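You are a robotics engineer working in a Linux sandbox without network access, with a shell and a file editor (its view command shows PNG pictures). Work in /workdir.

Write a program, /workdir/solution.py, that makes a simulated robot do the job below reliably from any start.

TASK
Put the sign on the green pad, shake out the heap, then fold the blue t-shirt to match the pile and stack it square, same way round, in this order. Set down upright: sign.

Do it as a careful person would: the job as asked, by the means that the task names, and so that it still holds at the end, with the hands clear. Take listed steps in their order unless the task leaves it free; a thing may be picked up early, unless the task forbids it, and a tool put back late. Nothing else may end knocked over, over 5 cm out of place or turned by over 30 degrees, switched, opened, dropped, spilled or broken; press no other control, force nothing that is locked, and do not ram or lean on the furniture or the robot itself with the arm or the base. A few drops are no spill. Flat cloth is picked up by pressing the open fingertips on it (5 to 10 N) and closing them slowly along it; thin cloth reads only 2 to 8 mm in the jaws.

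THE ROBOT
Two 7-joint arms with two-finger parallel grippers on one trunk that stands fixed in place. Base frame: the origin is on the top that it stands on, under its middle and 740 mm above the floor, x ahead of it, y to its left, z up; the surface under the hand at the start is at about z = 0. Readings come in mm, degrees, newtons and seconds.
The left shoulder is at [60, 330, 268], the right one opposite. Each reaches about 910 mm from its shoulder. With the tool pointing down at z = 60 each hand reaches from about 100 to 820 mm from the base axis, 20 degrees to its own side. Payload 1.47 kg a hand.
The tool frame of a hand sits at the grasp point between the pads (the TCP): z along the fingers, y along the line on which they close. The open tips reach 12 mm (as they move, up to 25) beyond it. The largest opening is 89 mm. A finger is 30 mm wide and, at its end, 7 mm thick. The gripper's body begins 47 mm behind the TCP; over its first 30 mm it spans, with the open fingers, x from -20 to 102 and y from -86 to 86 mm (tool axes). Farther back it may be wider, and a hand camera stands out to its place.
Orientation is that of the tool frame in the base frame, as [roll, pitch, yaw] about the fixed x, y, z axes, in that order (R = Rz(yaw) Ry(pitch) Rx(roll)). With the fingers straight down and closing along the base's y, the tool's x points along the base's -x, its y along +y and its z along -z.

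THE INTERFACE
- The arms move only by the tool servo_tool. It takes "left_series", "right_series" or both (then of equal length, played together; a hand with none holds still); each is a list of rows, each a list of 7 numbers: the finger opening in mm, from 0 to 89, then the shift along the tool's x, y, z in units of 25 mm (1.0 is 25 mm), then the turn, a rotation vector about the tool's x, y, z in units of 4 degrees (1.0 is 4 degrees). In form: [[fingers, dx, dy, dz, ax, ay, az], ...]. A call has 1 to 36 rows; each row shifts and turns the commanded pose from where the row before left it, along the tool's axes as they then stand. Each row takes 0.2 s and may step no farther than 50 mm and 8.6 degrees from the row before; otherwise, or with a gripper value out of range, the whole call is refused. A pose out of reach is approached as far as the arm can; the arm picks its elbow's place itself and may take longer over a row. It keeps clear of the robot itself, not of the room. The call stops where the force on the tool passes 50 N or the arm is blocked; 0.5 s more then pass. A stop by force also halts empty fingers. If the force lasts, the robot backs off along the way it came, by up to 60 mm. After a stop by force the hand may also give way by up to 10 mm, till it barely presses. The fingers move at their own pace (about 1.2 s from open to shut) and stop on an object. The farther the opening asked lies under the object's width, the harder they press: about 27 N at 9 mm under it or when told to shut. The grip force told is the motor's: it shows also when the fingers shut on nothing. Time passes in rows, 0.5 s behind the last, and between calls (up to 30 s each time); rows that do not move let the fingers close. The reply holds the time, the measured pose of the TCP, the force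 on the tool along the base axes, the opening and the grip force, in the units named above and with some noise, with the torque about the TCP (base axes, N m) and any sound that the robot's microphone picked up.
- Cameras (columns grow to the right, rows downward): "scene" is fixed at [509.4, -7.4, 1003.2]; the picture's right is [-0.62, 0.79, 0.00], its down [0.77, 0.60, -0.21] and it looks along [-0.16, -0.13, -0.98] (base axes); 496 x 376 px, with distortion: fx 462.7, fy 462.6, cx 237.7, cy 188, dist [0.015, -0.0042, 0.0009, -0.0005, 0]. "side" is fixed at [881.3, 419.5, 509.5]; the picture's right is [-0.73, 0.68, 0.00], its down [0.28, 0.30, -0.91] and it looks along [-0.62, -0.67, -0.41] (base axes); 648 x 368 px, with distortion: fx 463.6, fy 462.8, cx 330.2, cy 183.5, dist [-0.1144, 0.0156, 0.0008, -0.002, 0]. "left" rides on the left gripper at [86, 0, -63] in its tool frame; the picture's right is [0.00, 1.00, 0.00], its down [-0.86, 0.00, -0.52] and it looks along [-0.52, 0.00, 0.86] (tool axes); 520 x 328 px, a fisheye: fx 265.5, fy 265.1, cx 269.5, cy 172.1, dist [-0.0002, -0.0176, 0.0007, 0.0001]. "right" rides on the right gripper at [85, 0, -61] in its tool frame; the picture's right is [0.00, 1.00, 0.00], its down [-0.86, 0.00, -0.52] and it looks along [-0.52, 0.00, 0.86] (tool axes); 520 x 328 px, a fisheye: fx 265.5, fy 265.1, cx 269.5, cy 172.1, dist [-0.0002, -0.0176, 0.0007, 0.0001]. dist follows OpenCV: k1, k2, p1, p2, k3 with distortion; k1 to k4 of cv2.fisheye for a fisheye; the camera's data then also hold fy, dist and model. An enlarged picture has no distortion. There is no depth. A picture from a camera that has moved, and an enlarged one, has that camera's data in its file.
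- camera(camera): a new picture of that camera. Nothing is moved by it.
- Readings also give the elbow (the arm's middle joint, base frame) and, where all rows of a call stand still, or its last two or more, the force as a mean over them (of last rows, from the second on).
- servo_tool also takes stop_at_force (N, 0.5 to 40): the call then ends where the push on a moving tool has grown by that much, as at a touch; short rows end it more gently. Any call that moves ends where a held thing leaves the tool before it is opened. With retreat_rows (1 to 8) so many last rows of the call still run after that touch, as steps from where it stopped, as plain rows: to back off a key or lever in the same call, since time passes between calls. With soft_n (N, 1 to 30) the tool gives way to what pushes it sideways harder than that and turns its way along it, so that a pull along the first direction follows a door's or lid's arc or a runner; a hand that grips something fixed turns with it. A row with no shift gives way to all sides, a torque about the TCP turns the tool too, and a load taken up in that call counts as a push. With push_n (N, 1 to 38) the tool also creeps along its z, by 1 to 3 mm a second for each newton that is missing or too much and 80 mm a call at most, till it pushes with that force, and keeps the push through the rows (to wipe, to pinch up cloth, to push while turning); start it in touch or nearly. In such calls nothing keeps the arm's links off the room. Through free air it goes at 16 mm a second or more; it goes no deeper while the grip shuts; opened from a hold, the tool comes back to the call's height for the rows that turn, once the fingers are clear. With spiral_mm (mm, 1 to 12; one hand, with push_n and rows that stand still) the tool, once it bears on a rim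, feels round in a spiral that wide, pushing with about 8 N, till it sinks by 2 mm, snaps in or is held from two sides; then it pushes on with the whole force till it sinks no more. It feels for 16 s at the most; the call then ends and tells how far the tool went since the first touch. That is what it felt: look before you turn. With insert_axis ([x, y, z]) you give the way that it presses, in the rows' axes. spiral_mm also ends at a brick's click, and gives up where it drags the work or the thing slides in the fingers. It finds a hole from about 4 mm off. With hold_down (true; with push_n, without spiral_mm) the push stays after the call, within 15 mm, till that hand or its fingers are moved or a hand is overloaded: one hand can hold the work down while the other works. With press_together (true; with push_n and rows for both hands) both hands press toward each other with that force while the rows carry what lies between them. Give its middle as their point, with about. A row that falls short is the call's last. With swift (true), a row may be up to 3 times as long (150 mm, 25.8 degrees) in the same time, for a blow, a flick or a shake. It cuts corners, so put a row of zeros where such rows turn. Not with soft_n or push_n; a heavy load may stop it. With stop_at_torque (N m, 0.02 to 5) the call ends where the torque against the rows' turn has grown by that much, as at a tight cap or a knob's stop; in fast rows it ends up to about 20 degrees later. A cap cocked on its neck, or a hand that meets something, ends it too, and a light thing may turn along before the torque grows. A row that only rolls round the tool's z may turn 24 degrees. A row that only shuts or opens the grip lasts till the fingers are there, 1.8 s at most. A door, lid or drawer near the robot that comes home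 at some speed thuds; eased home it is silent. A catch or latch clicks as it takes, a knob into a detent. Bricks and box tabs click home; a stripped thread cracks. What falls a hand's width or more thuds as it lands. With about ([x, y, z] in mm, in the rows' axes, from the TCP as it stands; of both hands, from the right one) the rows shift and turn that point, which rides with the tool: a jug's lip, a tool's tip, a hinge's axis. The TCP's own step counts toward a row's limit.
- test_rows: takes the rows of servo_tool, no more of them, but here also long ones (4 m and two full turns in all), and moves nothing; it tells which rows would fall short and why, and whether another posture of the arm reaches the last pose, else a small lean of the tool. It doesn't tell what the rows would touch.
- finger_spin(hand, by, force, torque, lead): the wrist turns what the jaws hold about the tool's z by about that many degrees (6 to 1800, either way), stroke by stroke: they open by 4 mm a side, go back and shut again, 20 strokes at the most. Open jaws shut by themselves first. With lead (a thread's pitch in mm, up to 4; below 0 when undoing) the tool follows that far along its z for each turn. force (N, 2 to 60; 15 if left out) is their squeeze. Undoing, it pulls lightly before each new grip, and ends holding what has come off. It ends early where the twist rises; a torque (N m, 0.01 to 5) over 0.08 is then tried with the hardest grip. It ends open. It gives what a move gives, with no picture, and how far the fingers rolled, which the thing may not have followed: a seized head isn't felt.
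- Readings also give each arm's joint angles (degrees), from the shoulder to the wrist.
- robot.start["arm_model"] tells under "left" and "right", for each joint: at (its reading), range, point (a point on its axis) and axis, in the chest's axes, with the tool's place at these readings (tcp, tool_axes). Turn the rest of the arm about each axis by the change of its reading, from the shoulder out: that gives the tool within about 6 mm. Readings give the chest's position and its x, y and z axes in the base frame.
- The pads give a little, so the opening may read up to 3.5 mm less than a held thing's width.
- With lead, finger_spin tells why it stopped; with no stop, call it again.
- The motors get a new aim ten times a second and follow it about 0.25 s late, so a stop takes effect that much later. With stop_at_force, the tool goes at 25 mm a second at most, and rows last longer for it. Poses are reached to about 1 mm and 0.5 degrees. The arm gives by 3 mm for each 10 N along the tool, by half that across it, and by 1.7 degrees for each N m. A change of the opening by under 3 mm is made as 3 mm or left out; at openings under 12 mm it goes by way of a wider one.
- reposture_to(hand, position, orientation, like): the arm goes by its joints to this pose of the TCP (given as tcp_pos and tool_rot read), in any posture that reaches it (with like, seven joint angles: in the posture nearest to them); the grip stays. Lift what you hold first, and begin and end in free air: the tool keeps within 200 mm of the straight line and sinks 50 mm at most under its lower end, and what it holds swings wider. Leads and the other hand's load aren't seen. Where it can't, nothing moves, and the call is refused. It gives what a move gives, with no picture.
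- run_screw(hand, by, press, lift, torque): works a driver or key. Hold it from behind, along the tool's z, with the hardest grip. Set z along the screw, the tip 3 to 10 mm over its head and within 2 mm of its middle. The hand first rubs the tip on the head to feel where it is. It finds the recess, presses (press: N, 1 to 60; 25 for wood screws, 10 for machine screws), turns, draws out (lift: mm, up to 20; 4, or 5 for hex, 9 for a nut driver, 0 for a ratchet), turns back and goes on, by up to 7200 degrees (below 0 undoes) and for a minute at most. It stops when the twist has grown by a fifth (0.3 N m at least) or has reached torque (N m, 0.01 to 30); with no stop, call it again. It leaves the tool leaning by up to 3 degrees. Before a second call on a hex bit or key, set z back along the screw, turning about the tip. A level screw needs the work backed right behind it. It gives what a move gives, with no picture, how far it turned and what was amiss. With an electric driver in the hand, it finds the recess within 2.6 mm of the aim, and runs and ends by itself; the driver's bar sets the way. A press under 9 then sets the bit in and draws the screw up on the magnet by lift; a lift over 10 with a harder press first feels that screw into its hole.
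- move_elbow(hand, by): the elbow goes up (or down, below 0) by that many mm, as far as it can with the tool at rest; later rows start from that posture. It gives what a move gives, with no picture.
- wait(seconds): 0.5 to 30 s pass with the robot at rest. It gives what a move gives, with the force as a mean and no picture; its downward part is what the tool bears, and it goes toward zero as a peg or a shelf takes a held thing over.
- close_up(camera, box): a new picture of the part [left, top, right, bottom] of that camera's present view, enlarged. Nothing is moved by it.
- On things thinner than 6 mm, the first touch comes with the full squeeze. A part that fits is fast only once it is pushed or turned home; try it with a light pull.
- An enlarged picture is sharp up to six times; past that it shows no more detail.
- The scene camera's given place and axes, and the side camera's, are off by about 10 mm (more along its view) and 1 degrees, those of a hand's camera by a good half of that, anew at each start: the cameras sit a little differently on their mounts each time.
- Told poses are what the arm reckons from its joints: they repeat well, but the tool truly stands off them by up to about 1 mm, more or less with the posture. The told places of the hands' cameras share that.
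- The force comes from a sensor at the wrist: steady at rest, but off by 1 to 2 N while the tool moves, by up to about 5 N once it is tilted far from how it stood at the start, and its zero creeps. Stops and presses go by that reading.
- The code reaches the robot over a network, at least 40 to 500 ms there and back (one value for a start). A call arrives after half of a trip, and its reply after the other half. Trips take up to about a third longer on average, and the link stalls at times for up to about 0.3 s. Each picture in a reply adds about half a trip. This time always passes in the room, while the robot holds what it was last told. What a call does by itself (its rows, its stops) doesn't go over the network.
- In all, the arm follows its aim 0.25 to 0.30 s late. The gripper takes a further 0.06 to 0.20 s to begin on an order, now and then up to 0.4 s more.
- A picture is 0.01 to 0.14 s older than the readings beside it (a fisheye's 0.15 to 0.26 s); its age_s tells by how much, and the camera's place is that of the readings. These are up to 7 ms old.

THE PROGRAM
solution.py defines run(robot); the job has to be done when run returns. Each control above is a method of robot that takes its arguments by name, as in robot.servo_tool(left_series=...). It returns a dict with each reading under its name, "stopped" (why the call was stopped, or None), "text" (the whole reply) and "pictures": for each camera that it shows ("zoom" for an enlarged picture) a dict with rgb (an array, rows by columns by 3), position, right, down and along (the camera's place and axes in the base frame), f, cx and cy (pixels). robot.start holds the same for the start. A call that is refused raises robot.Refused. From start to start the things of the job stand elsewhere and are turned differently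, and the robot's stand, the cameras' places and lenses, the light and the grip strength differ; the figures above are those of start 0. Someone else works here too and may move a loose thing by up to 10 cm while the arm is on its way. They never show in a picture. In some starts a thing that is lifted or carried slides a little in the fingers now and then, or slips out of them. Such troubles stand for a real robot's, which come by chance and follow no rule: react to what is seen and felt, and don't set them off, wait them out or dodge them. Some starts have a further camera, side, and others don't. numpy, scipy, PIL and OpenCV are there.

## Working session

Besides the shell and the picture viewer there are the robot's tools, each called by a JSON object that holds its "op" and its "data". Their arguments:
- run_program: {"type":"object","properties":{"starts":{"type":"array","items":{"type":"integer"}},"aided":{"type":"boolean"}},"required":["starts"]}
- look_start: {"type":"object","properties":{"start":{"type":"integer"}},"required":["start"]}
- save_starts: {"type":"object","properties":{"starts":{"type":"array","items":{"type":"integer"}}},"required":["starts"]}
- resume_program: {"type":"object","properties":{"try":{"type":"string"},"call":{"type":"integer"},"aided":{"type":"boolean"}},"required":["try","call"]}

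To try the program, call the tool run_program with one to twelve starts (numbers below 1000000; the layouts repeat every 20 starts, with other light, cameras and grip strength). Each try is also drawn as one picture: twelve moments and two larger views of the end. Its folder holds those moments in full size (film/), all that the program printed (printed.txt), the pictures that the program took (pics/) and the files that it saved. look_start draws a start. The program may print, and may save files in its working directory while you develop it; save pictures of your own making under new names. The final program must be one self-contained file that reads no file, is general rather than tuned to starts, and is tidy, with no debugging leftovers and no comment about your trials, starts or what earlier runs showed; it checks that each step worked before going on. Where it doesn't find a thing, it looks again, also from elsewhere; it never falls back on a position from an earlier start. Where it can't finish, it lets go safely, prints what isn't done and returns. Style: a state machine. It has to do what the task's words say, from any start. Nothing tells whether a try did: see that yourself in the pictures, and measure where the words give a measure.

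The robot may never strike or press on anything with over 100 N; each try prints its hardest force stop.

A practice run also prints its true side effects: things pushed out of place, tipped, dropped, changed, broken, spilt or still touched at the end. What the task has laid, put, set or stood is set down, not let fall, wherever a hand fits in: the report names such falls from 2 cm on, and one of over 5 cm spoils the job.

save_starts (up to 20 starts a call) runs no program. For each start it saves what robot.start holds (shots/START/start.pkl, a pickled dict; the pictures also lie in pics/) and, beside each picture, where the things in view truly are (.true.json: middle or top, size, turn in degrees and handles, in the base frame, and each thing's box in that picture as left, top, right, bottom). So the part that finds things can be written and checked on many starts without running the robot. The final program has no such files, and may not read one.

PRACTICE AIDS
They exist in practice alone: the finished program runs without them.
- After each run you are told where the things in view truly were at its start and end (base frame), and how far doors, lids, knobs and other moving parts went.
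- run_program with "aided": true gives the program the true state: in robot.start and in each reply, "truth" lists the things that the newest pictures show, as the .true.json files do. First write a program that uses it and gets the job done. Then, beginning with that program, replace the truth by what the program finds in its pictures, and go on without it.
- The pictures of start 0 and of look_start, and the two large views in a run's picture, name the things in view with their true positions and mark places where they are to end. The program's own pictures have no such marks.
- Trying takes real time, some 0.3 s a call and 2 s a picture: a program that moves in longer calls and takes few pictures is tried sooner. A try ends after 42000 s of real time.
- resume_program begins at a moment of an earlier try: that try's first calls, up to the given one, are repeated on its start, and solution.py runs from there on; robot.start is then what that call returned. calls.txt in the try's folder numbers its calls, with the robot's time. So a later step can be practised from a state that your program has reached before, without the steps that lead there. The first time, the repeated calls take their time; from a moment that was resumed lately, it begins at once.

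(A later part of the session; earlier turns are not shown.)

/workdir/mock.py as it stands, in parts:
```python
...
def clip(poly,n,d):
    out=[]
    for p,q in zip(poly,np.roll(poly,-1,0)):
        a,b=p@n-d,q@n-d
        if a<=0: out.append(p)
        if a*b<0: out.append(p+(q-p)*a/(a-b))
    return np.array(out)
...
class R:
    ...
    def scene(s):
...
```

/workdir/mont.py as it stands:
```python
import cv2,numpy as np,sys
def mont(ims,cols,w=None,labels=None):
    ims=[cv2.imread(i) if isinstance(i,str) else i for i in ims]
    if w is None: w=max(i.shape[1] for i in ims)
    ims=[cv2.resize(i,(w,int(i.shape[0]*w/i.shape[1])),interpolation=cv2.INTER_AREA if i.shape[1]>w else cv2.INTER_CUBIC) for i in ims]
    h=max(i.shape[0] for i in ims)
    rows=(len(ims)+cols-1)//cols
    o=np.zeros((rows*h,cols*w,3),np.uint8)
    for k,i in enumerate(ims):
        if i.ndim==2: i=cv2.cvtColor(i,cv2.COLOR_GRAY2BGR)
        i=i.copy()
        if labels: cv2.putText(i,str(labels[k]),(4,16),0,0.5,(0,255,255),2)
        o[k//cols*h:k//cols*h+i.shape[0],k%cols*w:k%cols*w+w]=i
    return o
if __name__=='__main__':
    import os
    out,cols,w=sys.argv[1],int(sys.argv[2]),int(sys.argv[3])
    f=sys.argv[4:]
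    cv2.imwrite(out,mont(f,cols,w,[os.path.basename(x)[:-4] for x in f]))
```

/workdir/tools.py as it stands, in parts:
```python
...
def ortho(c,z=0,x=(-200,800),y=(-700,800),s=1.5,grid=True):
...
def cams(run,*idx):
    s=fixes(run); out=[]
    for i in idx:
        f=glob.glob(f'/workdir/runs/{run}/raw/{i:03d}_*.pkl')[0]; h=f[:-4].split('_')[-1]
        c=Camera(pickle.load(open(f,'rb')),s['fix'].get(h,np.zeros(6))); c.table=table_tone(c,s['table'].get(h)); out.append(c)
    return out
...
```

View /workdir/v/b.jpg

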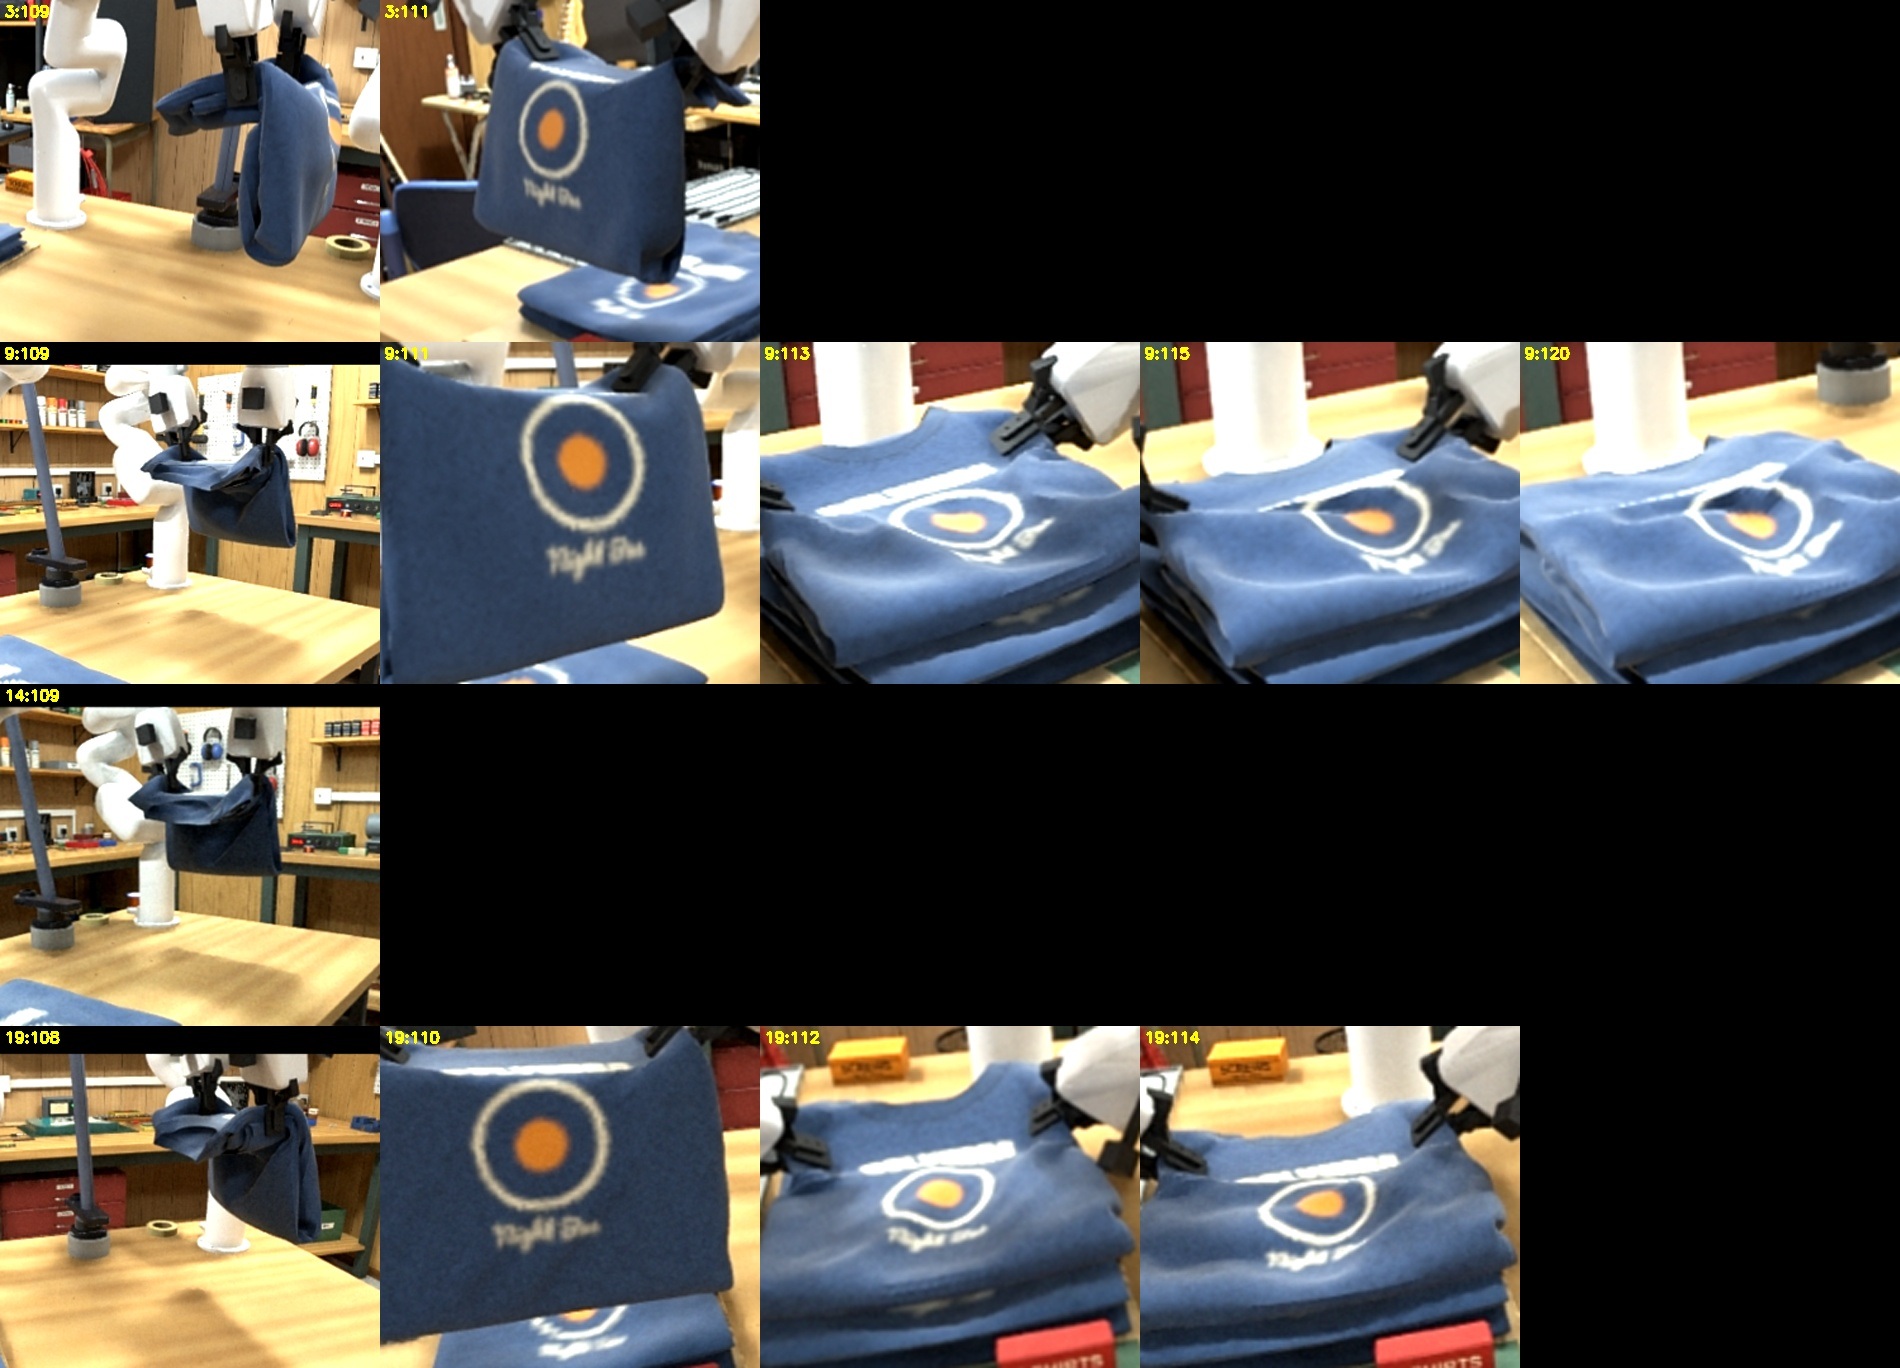

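View /workdir/v/a.jpg

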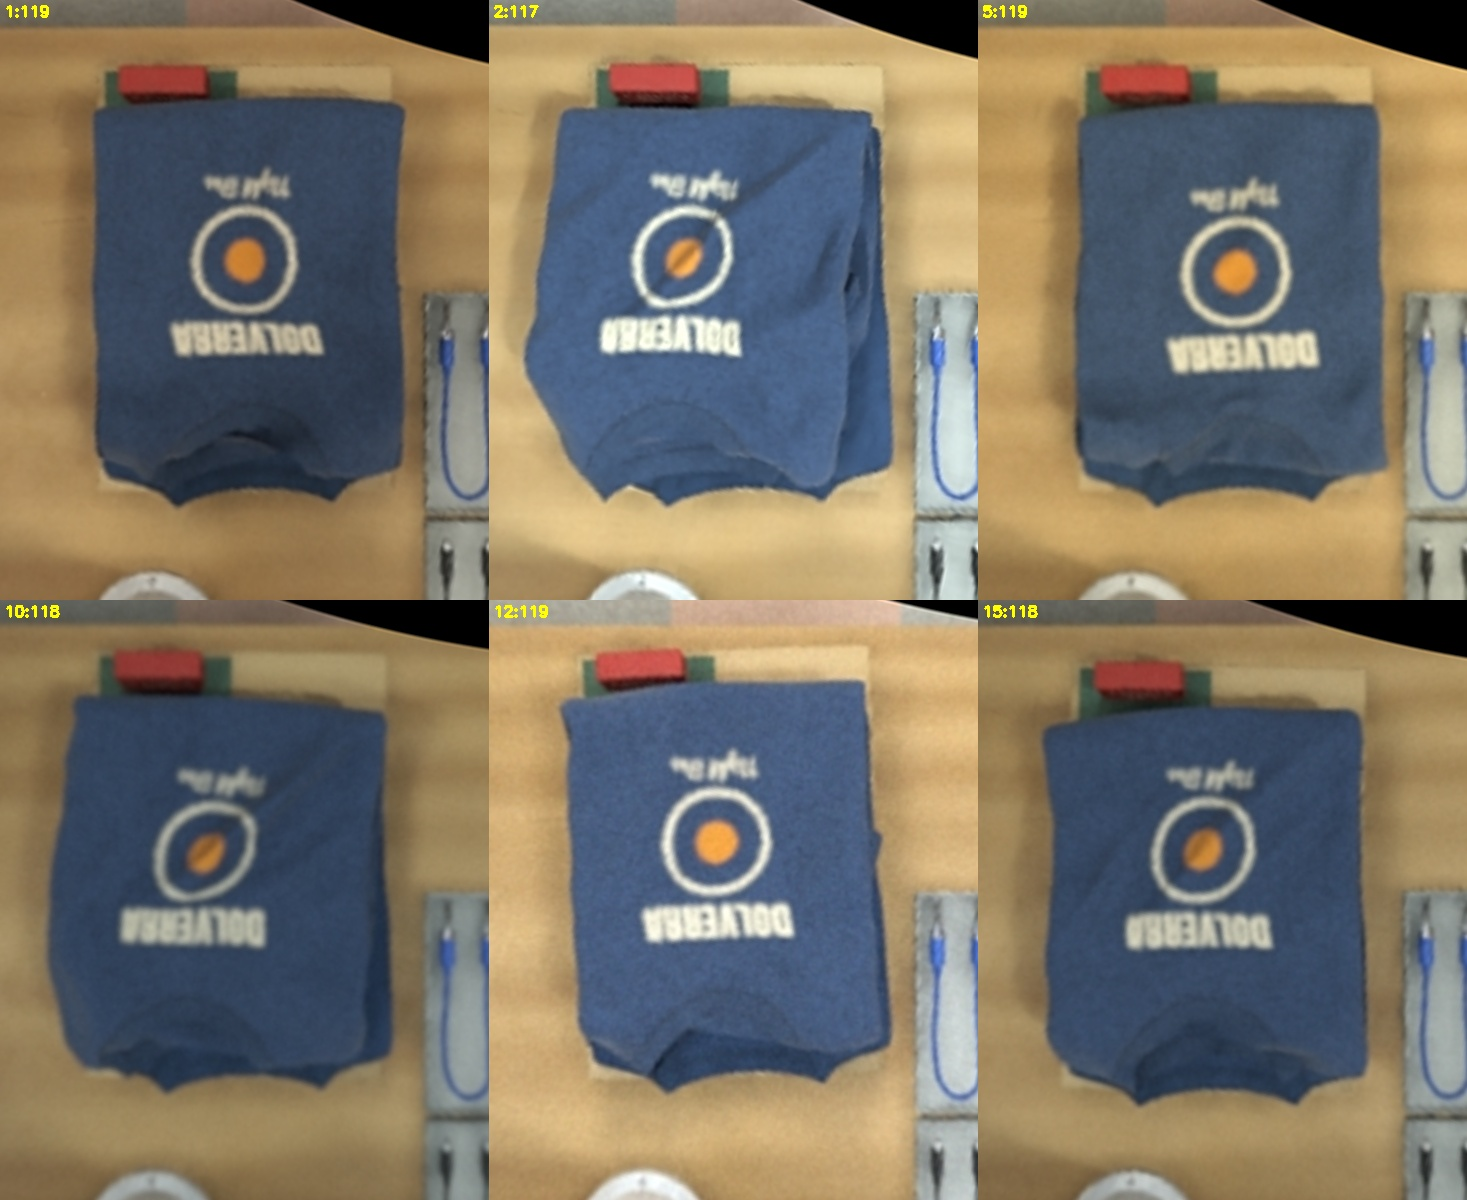

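```bash
cd /workdir; for r in 024_start1 024_start5 024_start12 024_start15 025_start9 025_start19; do echo "--- $r"; grep -E "^packet|^stack" runs/$r/log.txt | tail -2; sed -n '/== stack/,$p' runs/$r/log.txt | grep -E "truth|name" | cut -c1-420; done
```

```text
--- 024_start1
packet [353.  87.] [370. 268.] -90.8 32 spot [-232.    0.]
stack [10.  2.] [361. 272.] 0.7 5 spot [-217.   -2.] [11.  9.]
   #100 truth [[370, -2, 13], [328, -7, 10], [222, 70, 5], [469, 89, 11]] neck [352, -78, 3] top 48.0 open 0.29
   #101 truth [[370, -2, 13], [328, -7, 10], [222, 70, 5], [469, 89, 11]] neck [352, -78, 3] top 48.0 open 0.29
   #103 truth [[370, -2, 13], [328, -7, 10], [222, 70, 5], [469, 89, 11]] neck [352, -78, 3] top 48.0 open 0.29
   #105 truth [[370, -2, 13], [328, -7, 10], [222, 70, 5], [469, 89, 11]] neck [352, -78, 3] top 48.0 open 0.29
   #109 truth [[382, 86, 316], [325, 93, 322], [250, 155, 328], [457, 164, 347]] neck [344, 34, 282] top 382.0 open 0.15
   #111 truth [[492, -457, 271], [498, -406, 266], [554, -329, 280], [571, -534, 305]] neck [448, -430, 242] top 338.0 open 0.14
   #113 truth [[309, -452, 89], [315, -401, 85], [390, -326, 78], [404, -531, 83]] neck [271, -422, 71] top 132.0 open 0.25
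   #115 truth [[292, -448, 59], [298, -404, 59], [372, -327, 57], [384, -534, 61]] neck [248, -425, 47] top 96.0 open 0.26
   #119 truth [[291, -446, 52], [296, -406, 58], [373, -329, 58], [385, -537, 60]] neck [245, -427, 47] top 94.0 open 0.26
      {'name': 'blue tour t-shirt', 'centre': [409.0, -423.0, 60.0], 'corners': [[251.0, -297.0, 49.0], [235.0, -557.0, 47.0], [558.0, -562.0, 62.0], [556.0, -295.0, 68.0]], 'top_z': 94.0, 'lies_open': 0.26}
   #120 truth [[291, -446, 52], [296, -406, 58], [373, -329, 58], [385, -537, 60]] neck [245, -427, 47] top 94.0 open 0.26
      {'name': 'blue tour t-shirt', 'centre': [409.0, -423.0, 60.0], 'corners': [[251.0, -297.0, 49.0], [235.0, -557.0, 47.0], [558.0, -562.0, 62.0], [556.0, -295.0, 68.0]], 'top_z': 94.0, 'lies_open': 0.26}
   #122 truth [[291, -446, 52], [296, -406, 58], [373, -329, 58], [385, -537, 60]] neck [245, -427, 47] top 94.0 open 0.26
   #124 truth [[291, -446, 52], [296, -406, 58], [373, -329, 58], [385, -537, 60]] neck [245, -427, 47] top 94.0 open 0.26
--- 024_start5
packet [306.  32.] [361. 263.] -88.7 7 spot [-218.    6.]
stack [ 7. -0.] [358. 273.] 0.2 4 spot [-207.    5.] [10.  8.]
   #100 truth [[336, -60, 19], [297, -47, 16], [222, -16, 9], [414, 53, 9]] neck [313, -115, 31] top 47.0 open 0.27
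   #101 truth [[336, -60, 19], [297, -47, 16], [222, -16, 9], [414, 53, 9]] neck [313, -115, 31] top 47.0 open 0.27
   #103 truth [[336, -60, 19], [297, -47, 16], [222, -16, 9], [414, 53, 9]] neck [313, -115, 31] top 47.0 open 0.27
   #105 truth [[336, -60, 19], [297, -47, 16], [222, -16, 9], [414, 53, 9]] neck [313, -115, 31] top 47.0 open 0.27
   #109 truth [[343, 32, 313], [287, 49, 313], [209, 78, 317], [406, 133, 314]] neck [320, -23, 255] top 363.0 open 0.16
   #111 truth [[483, -465, 266], [501, -415, 256], [532, -339, 275], [577, -534, 267]] neck [447, -451, 209] top 321.0 open 0.14
   #113 truth [[310, -460, 97], [325, -411, 85], [365, -338, 92], [421, -525, 73]] neck [293, -444, 53] top 129.0 open 0.24
   #115 truth [[291, -462, 64], [310, -415, 62], [341, -338, 59], [402, -526, 62]] neck [273, -442, 47] top 105.0 open 0.25
   #119 truth [[292, -460, 65], [310, -417, 60], [340, -337, 55], [403, -527, 64]] neck [273, -441, 47] top 102.0 open 0.26
      {'name': 'blue tour t-shirt', 'centre': [402.0, -424.0, 61.0], 'corners': [[256.0, -307.0, 72.0], [242.0, -568.0, 59.0], [564.0, -554.0, 63.0], [552.0, -292.0, 59.0]], 'top_z': 102.0, 'lies_open': 0.26}
   #120 truth [[292, -460, 65], [310, -417, 60], [340, -337, 55], [403, -527, 64]] neck [273, -441, 47] top 102.0 open 0.26
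      {'name': 'blue tour t-shirt', 'centre': [402.0, -424.0, 61.0], 'corners': [[256.0, -307.0, 72.0], [242.0, -568.0, 59.0], [564.0, -554.0, 63.0], [552.0, -292.0, 59.0]], 'top_z': 102.0, 'lies_open': 0.26}
--- 024_start12
packet [343.  84.] [368. 268.] -91.1 19 spot [-230.    1.]
stack [7. 2.] [360. 273.] 0.3 9 spot [-219.   -6.] [10. 10.]
   #100 truth [[373, -22, 13], [319, -3, 18], [239, 51, 9], [479, 100, 4]] neck [342, -80, 2] top 49.0 open 0.29
   #101 truth [[373, -22, 13], [319, -3, 18], [239, 51, 9], [479, 100, 4]] neck [342, -80, 2] top 49.0 open 0.29
   #103 truth [[373, -22, 13], [319, -3, 18], [239, 51, 9], [479, 100, 4]] neck [342, -80, 2] top 49.0 open 0.29
   #105 truth [[373, -22, 13], [319, -3, 18], [239, 51, 9], [479, 100, 4]] neck [342, -80, 2] top 49.0 open 0.29
   #109 truth [[379, 73, 306], [313, 95, 315], [249, 146, 346], [463, 162, 325]] neck [332, 29, 277] top 379.0 open 0.16
   #111 truth [[496, -451, 266], [519, -382, 261], [563, -304, 297], [583, -525, 270]] neck [464, -413, 237] top 335.0 open 0.15
   #113 truth [[316, -461, 68], [343, -390, 66], [393, -313, 99], [437, -526, 52]] neck [292, -417, 48] top 125.0 open 0.24
   #115 truth [[298, -453, 56], [324, -397, 62], [368, -314, 70], [427, -522, 46]] neck [294, -416, 47] top 97.0 open 0.24
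   #119 truth [[296, -452, 52], [323, -399, 61], [367, -316, 69], [426, -522, 46]] neck [293, -413, 47] top 93.0 open 0.25
      {'name': 'blue tour t-shirt', 'centre': [424.0, -408.0, 61.0], 'corners': [[257.0, -306.0, 55.0], [271.0, -551.0, 60.0], [584.0, -536.0, 65.0], [560.0, -270.0, 77.0]], 'top_z': 93.0, 'lies_open': 0.25}
   #120 truth [[296, -452, 52], [323, -399, 61], [367, -316, 69], [426, -522, 46]] neck [293, -413, 47] top 93.0 open 0.25
      {'name': 'blue tour t-shirt', 'centre': [424.0, -408.0, 61.0], 'corners': [[257.0, -306.0, 55.0], [271.0, -551.0, 60.0], [584.0, -536.0, 65.0], [560.0, -270.0, 77.0]], 'top_z': 93.0, 'lies_open': 0.25}
   #122 truth [[296, -452, 52], [323, -399, 61], [367, -316, 69], [426, -522, 46]] neck [293, -413, 47] top 93.0 open 0.25
   #124 truth [[296, -452, 52], [323, -399, 61], [367, -316, 69], [426, -522, 46]] neck [293, -413, 47] top 93.0 open 0.25
--- 024_start15
packet [350.  72.] [362. 273.] -87.2 25 spot [-237.    7.]
stack [5. 7.] [353. 282.] 0.5 7 spot [-226.   -2.] [ 9. 10.]
   #100 truth [[369, -43, 9], [321, -52, 10], [212, 13, 7], [473, 77, 14]] neck [356, -89, 2] top 39.0 open 0.28
   #101 truth [[369, -43, 9], [321, -52, 10], [212, 13, 7], [473, 77, 14]] neck [356, -89, 2] top 39.0 open 0.28
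   #102 truth [[369, -43, 9], [321, -52, 10], [212, 13, 7], [473, 77, 14]] neck [356, -89, 2] top 39.0 open 0.28
   #104 truth [[369, -43, 9], [321, -52, 10], [212, 13, 7], [473, 77, 14]] neck [356, -89, 2] top 39.0 open 0.28
   #108 truth [[381, 46, 301], [314, 45, 308], [246, 105, 333], [465, 148, 335]] neck [354, 14, 292] top 382.0 open 0.14
   #110 truth [[472, -445, 259], [477, -375, 253], [540, -315, 289], [574, -533, 290]] neck [450, -422, 258] top 339.0 open 0.15
   #112 truth [[276, -444, 74], [285, -367, 68], [358, -313, 92], [403, -525, 76]] neck [269, -419, 76] top 131.0 open 0.25
   #114 truth [[265, -438, 49], [277, -369, 58], [335, -313, 60], [385, -530, 59]] neck [254, -416, 47] top 95.0 open 0.25
   #118 truth [[265, -435, 48], [275, -368, 57], [335, -310, 60], [385, -531, 60]] neck [249, -410, 47] top 90.0 open 0.26
      {'name': 'blue tour t-shirt', 'centre': [401.0, -404.0, 60.0], 'corners': [[242.0, -281.0, 48.0], [236.0, -544.0, 67.0], [557.0, -538.0, 60.0], [543.0, -262.0, 58.0]], 'top_z': 90.0, 'lies_open': 0.26}
   #119 truth [[265, -435, 48], [275, -368, 57], [335, -310, 60], [385, -531, 60]] neck [249, -410, 47] top 90.0 open 0.26
      {'name': 'blue tour t-shirt', 'centre': [401.0, -404.0, 60.0], 'corners': [[242.0, -281.0, 48.0], [236.0, -544.0, 67.0], [557.0, -538.0, 60.0], [543.0, -262.0, 58.0]], 'top_z': 90.0, 'lies_open': 0.26}
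   #121 truth [[265, -435, 48], [275, -368, 57], [335, -310, 60], [385, -531, 60]] neck [249, -410, 47] top 90.0 open 0.26
   #123 truth [[265, -435, 48], [275, -368, 57], [335, -310, 60], [385, -531, 60]] neck [249, -410, 47] top 90.0 open 0.26
--- 025_start9
packet [353. 103.] [350. 268.] -88.6 4 spot [-228.   -1.]
stack [0. 2.] [339. 272.] 0.1 6 spot [-206.   -7.] [12.  9.]
   #100 truth [[403, -11, 11], [320, 2, 6], [334, 80, 5], [415, 71, 9]] neck [347, -58, 2] top 45.0 open 0.28
   #101 truth [[403, -11, 11], [320, 2, 6], [334, 80, 5], [415, 71, 9]] neck [347, -58, 2] top 45.0 open 0.28
   #103 truth [[403, -11, 11], [320, 2, 6], [334, 80, 5], [415, 71, 9]] neck [347, -58, 2] top 45.0 open 0.28
   #105 truth [[403, -11, 11], [320, 2, 6], [334, 80, 5], [415, 71, 9]] neck [347, -58, 2] top 45.0 open 0.28
   #109 truth [[405, 84, 304], [310, 92, 304], [322, 163, 314], [418, 161, 317]] neck [344, 46, 287] top 370.0 open 0.15
   #111 truth [[437, -474, 281], [443, -381, 262], [516, -398, 260], [515, -484, 277]] neck [405, -418, 255] top 328.0 open 0.14
   #113 truth [[244, -471, 80], [250, -376, 60], [326, -394, 53], [316, -478, 54]] neck [216, -411, 58] top 101.0 open 0.25
   #115 truth [[266, -471, 59], [278, -377, 52], [354, -391, 55], [343, -479, 53]] neck [230, -411, 47] top 93.0 open 0.25
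   #119 truth [[264, -469, 57], [278, -378, 52], [356, -394, 52], [342, -477, 54]] neck [228, -410, 47] top 93.0 open 0.25
      {'name': 'blue tour t-shirt', 'centre': [389.0, -413.0, 60.0], 'corners': [[235.0, -282.0, 51.0], [227.0, -550.0, 55.0], [523.0, -561.0, 59.0], [522.0, -282.0, 58.0]], 'top_z': 93.0, 'lies_open': 0.25}
   #120 truth [[264, -469, 57], [278, -378, 52], [356, -394, 52], [342, -477, 54]] neck [228, -410, 47] top 93.0 open 0.25
      {'name': 'blue tour t-shirt', 'centre': [389.0, -413.0, 60.0], 'corners': [[235.0, -282.0, 51.0], [227.0, -550.0, 55.0], [523.0, -561.0, 59.0], [522.0, -282.0, 58.0]], 'top_z': 93.0, 'lies_open': 0.25}
--- 025_start19
packet [359.   1.] [512. 269.] 89.1 6 spot None
packet [367. 103.] [357. 273.] -90.5 6 spot [-222.    3.]
   #100 truth [[393, -10, 7], [325, -3, 10], [367, 115, 14], [403, 73, 8]] neck [353, -57, 2] top 43.0 open 0.28
   #101 truth [[393, -10, 7], [325, -3, 10], [367, 115, 14], [403, 73, 8]] neck [353, -57, 2] top 43.0 open 0.28
   #102 truth [[393, -10, 7], [325, -3, 10], [367, 115, 14], [403, 73, 8]] neck [353, -57, 2] top 43.0 open 0.28
   #104 truth [[393, -10, 7], [325, -3, 10], [367, 115, 14], [403, 73, 8]] neck [353, -57, 2] top 43.0 open 0.28
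   #108 truth [[404, 79, 313], [320, 88, 323], [362, 190, 300], [402, 159, 332]] neck [355, 50, 290] top 386.0 open 0.14
   #110 truth [[451, -467, 279], [459, -384, 281], [558, -423, 243], [534, -462, 285]] neck [425, -426, 264] top 344.0 open 0.14
   #112 truth [[238, -463, 79], [249, -375, 79], [362, -422, 50], [316, -457, 52]] neck [213, -421, 72] top 109.0 open 0.26
   #114 truth [[260, -464, 53], [271, -374, 57], [382, -424, 50], [340, -457, 52]] neck [229, -420, 47] top 97.0 open 0.26
```

```bash
cd /workdir; python3 - <<'E'
import json,glob
for f in sorted(glob.glob('shots/9/pics/*scene.true.json'))+sorted(glob.glob('shots/9/*scene*.true.json')):
    d=json.load(open(f))
    for t in (d if isinstance(d,list) else d.get('things',d)): print(t)
    break
E
cat v/job_024.py | sed -n '/def stack/,/def check_stack/p'
```

```text
{'name': 'sign', 'centre': [592.0, -158.0, 20.0], 'size': [80.0, 26.0, 40.0], 'yaw': 97.0, 'tilt': 0, 'foot_top_z': [0.0, 40.0], 'box': [168, 317, 215, 337]}
{'name': 'green pad', 'top': [587.0, -344.0, 6.0], 'size': [130.0, 56.0], 'yaw': 90.0}
{'name': 'blue tour t-shirt', 'centre': [386.0, 15.0, 41.0], 'corners': [[283.0, 86.0, 9.0], [321.0, -70.0, 58.0], [486.0, -49.0, 8.0], [461.0, 145.0, 9.0]], 'top_z': 131.0, 'own_corners': [[481.0, 28.0, 9.0], [378.0, -7.0, 1.0], [472.0, 122.0, 8.0], [461.0, -49.0, 1.0]], 'lies_open': 0.12, 'neck': [280.0, 50.0, 4.0], 'box': [256, 178, 374, 303]}
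{'name': 'folded tour t-shirt', 'centre': [378.0, -421.0, 35.0], 'size': [286.0, 372.0, 20.0], 'yaw': 91.0, 'tilt': 0, 'foot_top_z': [26.0, 45.0], 'box': [-7, 92, 181, 286]}
{'name': 'folded tour t-shirt', 'centre': [371.0, -414.0, 15.0], 'size': [286.0, 372.0, 20.0], 'yaw': 89.0, 'tilt': 0, 'foot_top_z': [2.0, 28.0], 'box': [4, 133, 185, 293]}
{'name': 'shirt board', 'centre': [412.0, -416.0, 3.0], 'size': [290.0, 420.0, 6.0], 'yaw': 90.0, 'tilt': 0, 'foot_top_z': [0.0, 6.0], 'box': [-20, 92, 194, 328]}
    def stack(self):
        """Takes the packet by both side edges, turns it and lays it on the pile, the fold first."""
        arms, packet = self.arms, self.see_packet(-90.0)
        peek(self)  # dev
        if not (packet.measures(self.pile.size + (6, -12), V["tolerance"], 35) and packet.shows_print()):
            return self.take_back
        self.done.add(FOLD)
        self.look_at_pile()
        pile, top, depth, twist = self.pile, self.pile_top + 9, V["depth"], packet.heading + 180
        outward = {h: SIDE[h] * toward(packet.heading - 90) for h in HANDS}
        places = {h: packet.below_collar(depth) + (packet.size[1] / 2 - V["bite"]) * outward[h] for h in HANDS}
        if not self.pinch({h: scooping(h, places[h], twist, -V["scoop"] * outward[h], V["jaw"]) for h in HANDS},
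                          V["jaw"], push=8, closing=(1, 1, 1, 0.75, 0.5, 0.5, 0.25, 0.25, 0)):
            return self.stack
        start, span = self.between_hands(), self.span()
        turn, hanging = wrap(pile.heading + 180 - packet.heading), packet.size[0] - depth
        far, aside = packet.size[0] / 2 - 4, packet.local(start)[1]

        def at(middle, z, share, inward, pitch=0.0):
            direction = packet.heading - 90 + share * turn
            return {h: leaning(h, middle + SIDE[h] * span / 2 * toward(direction), z, twist + share * turn,
                               pitch * toward(direction + 90) - SIDE[h] * inward * toward(direction)) for h in HANDS}

        def over_pile(along, z, inward, pitch=0.0):
            return at(pile.place((along, -aside)), top + z, 1, inward, pitch)
        self.carry(at(start, 70, 0, 12), at(start - 90 * toward(packet.heading), top + hanging + 60, 0, 15), step=40)
        peek(self)  # dev
        self.carry(at(pile.place((0, 190)), top + hanging + 70, 0.6, 20), over_pile(far - 70, hanging + 60, 45),
                   {**over_pile(far - V["touch"], hanging + 25, 45), "step": 20}, {"rows": 2})
        peek(self)  # dev
        end = depth - far
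        path = [over_pile(end + along, z, V["lean"], pitch) for along, z, pitch in V["path"]]
        self.carry(over_pile(far - V["touch"], hanging - 20, 45), path[0], {**path[1], "step": 22}, step=35)
        peek(self)  # dev
        self.carry(*path[2:], step=12)
        peek(self)  # dev
        out = {h: vec(*(SIDE[h] * V["out"] * toward(pile.heading + 90)), 4, 0, 0, 0) for h in HANDS}
        arms.go({"grip": dict.fromkeys(HANDS, V["open"]), "rows": 3}, {**{h: arms.aim[h] + out[h] for h in HANDS}, "step": 12},
                {h: arms.aim[h] + out[h] * 1.3 + [0, 0, 80, 0, 0, 0] for h in HANDS})
        return self.check_stack

    def check_stack(self):
```

```bash
cd /workdir; cat t11.py; ls runs/025_start18/seen runs/025_start3/seen; grep -E "grabs|truth|^end|^tip|pinch" runs/025_start18/log.txt | cut -c1-210 | uniq -f2 | head -70
```

```text
import sys
from tools import *
ims=[];lab=[]
for R in sys.argv[1:]:
    for f in sorted(glob.glob(f'runs/{R}/seen/*.png')):
        n=int(os.path.basename(f)[:3]); st=[os.path.basename(g)[4:-4] for g in sorted(glob.glob(f'runs/{R}/states/*')) if int(os.path.basename(g)[:3])<n][-1]
        if st in ('take_end','pull_strip','fold_collar','stack'): continue
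        ims.append(cv2.imread(f)); lab.append(f'{R[4:].replace("start","")}:{n} {st}')
cv2.imwrite('v/a.jpg',mont(ims,7,270,lab))
runs/025_start18/seen:
049.png
056.png
064.png
073.png
082.png
085.png
095.png
103.png
106.png
116.png

runs/025_start3/seen:
038.png
045.png
053.png
063.png
072.png
079.png
087.png
092.png
102.png
   #2 truth [[279, 32, 9], [382, 67, 1], [288, -62, 8], [299, 109, 1]] neck [480, 11, 4] top 131.0 open 0.12
tip [311. -66.] 55 twist 55 -80
 #51 pinch real 287 t=81.1  | l [311, -65, 3, 54, 0, 0] F[-0.2, 0.0, 0.4] w50.0
 #52 pinch real 629 t=85.0  | l [313, -67, 4, 54, 1, 0] F[0.8, -0.2, 5.1] w5.2
   #56 truth [[432, -57, 7], [432, 126, 39], [421, 474, 341], [466, 14, 9]] neck [344, 339, 85] top 363.0 open 0.23
end [430. -35.] 122
 #57 pinch real 1561 t=100.5  | r [430, -35, 5, 32, 0, 0] F[-0.1, 0.2, 2.5] w50.0
 #58 pinch real 1734 t=104.0  | r [430, -34, 6, 32, 0, 0] F[-0.3, 1.5, 5.8] w4.0
   #64 truth [[603, -255, 41], [403, 38, 5], [634, 486, 26], [279, -10, 4]] neck [435, 337, 2] top 54.0 open 0.48
 #65 pinch real 2960 t=130.3  | l [347, 146, 4, -46, 0, 0] F[-0.6, -0.3, 0.0] w49.5
 #66 pinch real 3122 t=134.0  | l [349, 145, 2, -46, 0, 0] F[-0.3, -0.4, 6.0] w4.0
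   #72 truth [[177, -216, 14], [511, -16, 5], [688, 259, -82], [337, 273, 1]] neck [400, 402, 2] top 47.0 open 0.66
grabs {'left': (array([541., 357.]), array([146., -60.]), -89), 'right': (array([ 471., -111.]), array([  70., -528.]), 91)}
 #74 pinch real 3784 t=157.6  | l [542, 360, 4, -89, 0, 0] F[0.0, 0.2, -0.1] w40.0 | r [473, -116, 4, 90, 0, 0] F[-0.1, -0.9, 3.4] w40.0
 #75 pinch real 4076 t=164.5  | l [543, 361, 2, -89, 0, 0] F[-2.2, -0.8, 7.1] w4.0 | r [474, -116, 4, 90, 0, 0] F[-1.3, -0.9, 6.2] w2.8
   #80 truth [[595, -254, 2], [298, -201, 2], [420, 224, 11], [682, 237, -17]] neck [320, 331, 2] top 40.0 open 0.67
 #86 pinch real 4580 t=191.9  | l [527, 288, 1, -81, 0, 0] F[-0.3, -0.4, 0.3] w50.0 | r [635, -200, 5, 63, 0, 0] F[-0.1, 0.2, 0.3] w49.5
 #87 pinch real 4930 t=199.2  | l [528, 288, 2, -81, 0, 0] F[-1.1, -0.3, 5.7] w5.2 | r [636, -199, 3, 63, 0, 0] F[-0.8, 0.4, 4.8] w6.5
   #93 truth [[232, -245, 2], [577, -178, 16], [685, 263, -70], [344, 280, 5]] neck [392, 425, 2] top 35.0 open 0.8
grabs {'left': (array([532., 372.]), array([162., -81.]), -86), 'right': (array([ 540., -181.]), array([ 131., -634.]), 94)}
 #96 pinch real 5503 t=225.5  | l [533, 372, 4, -86, 0, 0] F[0.2, -0.2, -0.4] w39.5 | r [542, -182, 6, 94, 0, 0] F[0.3, 0.3, 0.0] w40.0
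 #97 pinch real 5767 t=233.0  | l [534, 373, 2, -86, 0, 0] F[-1.3, 0.0, 6.1] w3.5 | r [543, -180, 4, 94, 0, 0] F[-0.7, 0.0, 6.0] w4.0
   #102 truth [[633, -152, 2], [247, -204, 17], [417, 299, 8], [678, 362, -18]] neck [310, 413, 2] top 32.0 open 0.74
 #107 pinch real 6241 t=255.8  | l [519, 389, 1, -78, 0, 0] F[0.0, 0.4, 1.2] w50.5 | r [640, -153, 1, 47, 0, 0] F[-0.3, -0.3, 1.5] w50.0
 #108 pinch real 6514 t=263.3  | l [521, 389, 2, -78, 1, 0] F[0.3, -0.2, 5.1] w4.5 | r [641, -152, 2, 47, 0, 0] F[-0.5, 0.9, 5.8] w4.5
   #114 truth [[207, -216, 11], [564, -209, 2], [675, 262, -72], [347, 312, 6]] neck [398, 426, 2] top 43.0 open 0.8
tip [645. 148.] 128 twist -52 100
 #118 pinch real 7554 t=291.2  | l [646, 148, 4, -52, 0, 0] F[-0.1, 0.1, 0.1] w50.5
 #119 pinch real 8004 t=298.7  | l [648, 148, 2, -52, 0, 0] F[1.0, 0.5, 6.1] w4.8
```

```bash
cd /workdir; cat > t13.py <<'E'
import sys
from tools import *
# args: run_start:index (left idx, right idx+1) or run_start:index:1 for single
ims=[];lab=[]
def stretch(im):
    g=im.astype(np.float32); return np.clip((g-10)*1.7,0,255).astype(np.uint8)
for a in sys.argv[1:]:
    p=a.split(':'); run='%s_start%s'%tuple(p[0].split('_')); i=int(p[1])
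    X,Y,sc=(100,700),(-330,520),1.35
    if len(p)>2: c,=cams(run,i); A=ortho(c,4,X,Y,sc,True)
    else:
        l,r=cams(run,i-1,i); A=ortho(l,4,X,Y,sc,True); B=ortho(r,4,X,Y,sc,True); n=int((Y[1]-100)/sc); A[:,n:]=B[:,n:]
    ims.append(stretch(A)); lab.append(a)
cv2.imwrite('v/a.jpg',mont(ims,3,630,lab))
E
python3 t13.py 025_18:56:1 025_18:64:1 025_18:73 025_18:82 025_18:95 025_18:103 025_18:116 025_3:63 025_3:72
```

```text
Traceback (most recent call last):
  File "/workdir/t13.py", line 12, in <module>
    l,r=cams(run,i-1,i); A=ortho(l,4,X,Y,sc,True); B=ortho(r,4,X,Y,sc,True); n=int((Y[1]-100)/sc); A[:,n:]=B[:,n:]
        ~~~~^^^^^^^^^^^
  File "/workdir/tools.py", line 36, in cams
    f=glob.glob(f'/workdir/runs/{run}/raw/{i:03d}_*.pkl')[0]; h=f[:-4].split('_')[-1]
      ~~~~~~~~~~~~~~~~~~~~~~~~~~~~~~~~~~~~~~~~~~~~~~~~~~~^^^
IndexError: list index out of range
```

```bash
cd /workdir; cat > t13.py <<'E'
import sys
from tools import *
# args: run_start:index of the last picture; the look's pictures are found by themselves
ims=[];lab=[]
def stretch(im):
    g=im.astype(np.float32); return np.clip((g-10)*1.5,0,255).astype(np.uint8)
for a in sys.argv[1:]:
    p=a.split(':'); run='%s_start%s'%tuple(p[0].split('_')); i=int(p[1])
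    X,Y,sc=(100,700),(-330,520),1.35
    idx=[k for k in range(i-2,i+1) if glob.glob(f'runs/{run}/raw/{k:03d}_[lr]*.pkl')][-2:]
    cs=cams(run,*idx); A=ortho(cs[0],4,X,Y,sc,True)
    if len(cs)>1: B=ortho(cs[1],4,X,Y,sc,True); n=int((Y[1]-100)/sc); A[:,n:]=B[:,n:]
    ims.append(stretch(A)); lab.append(a)
cv2.imwrite('v/a.jpg',mont(ims,3,630,lab))
E
python3 t13.py 025_18:56 025_18:64 025_18:73 025_18:82 025_18:95 025_18:103 025_18:116 025_3:63 025_3:72
```

```text
(no output)
```

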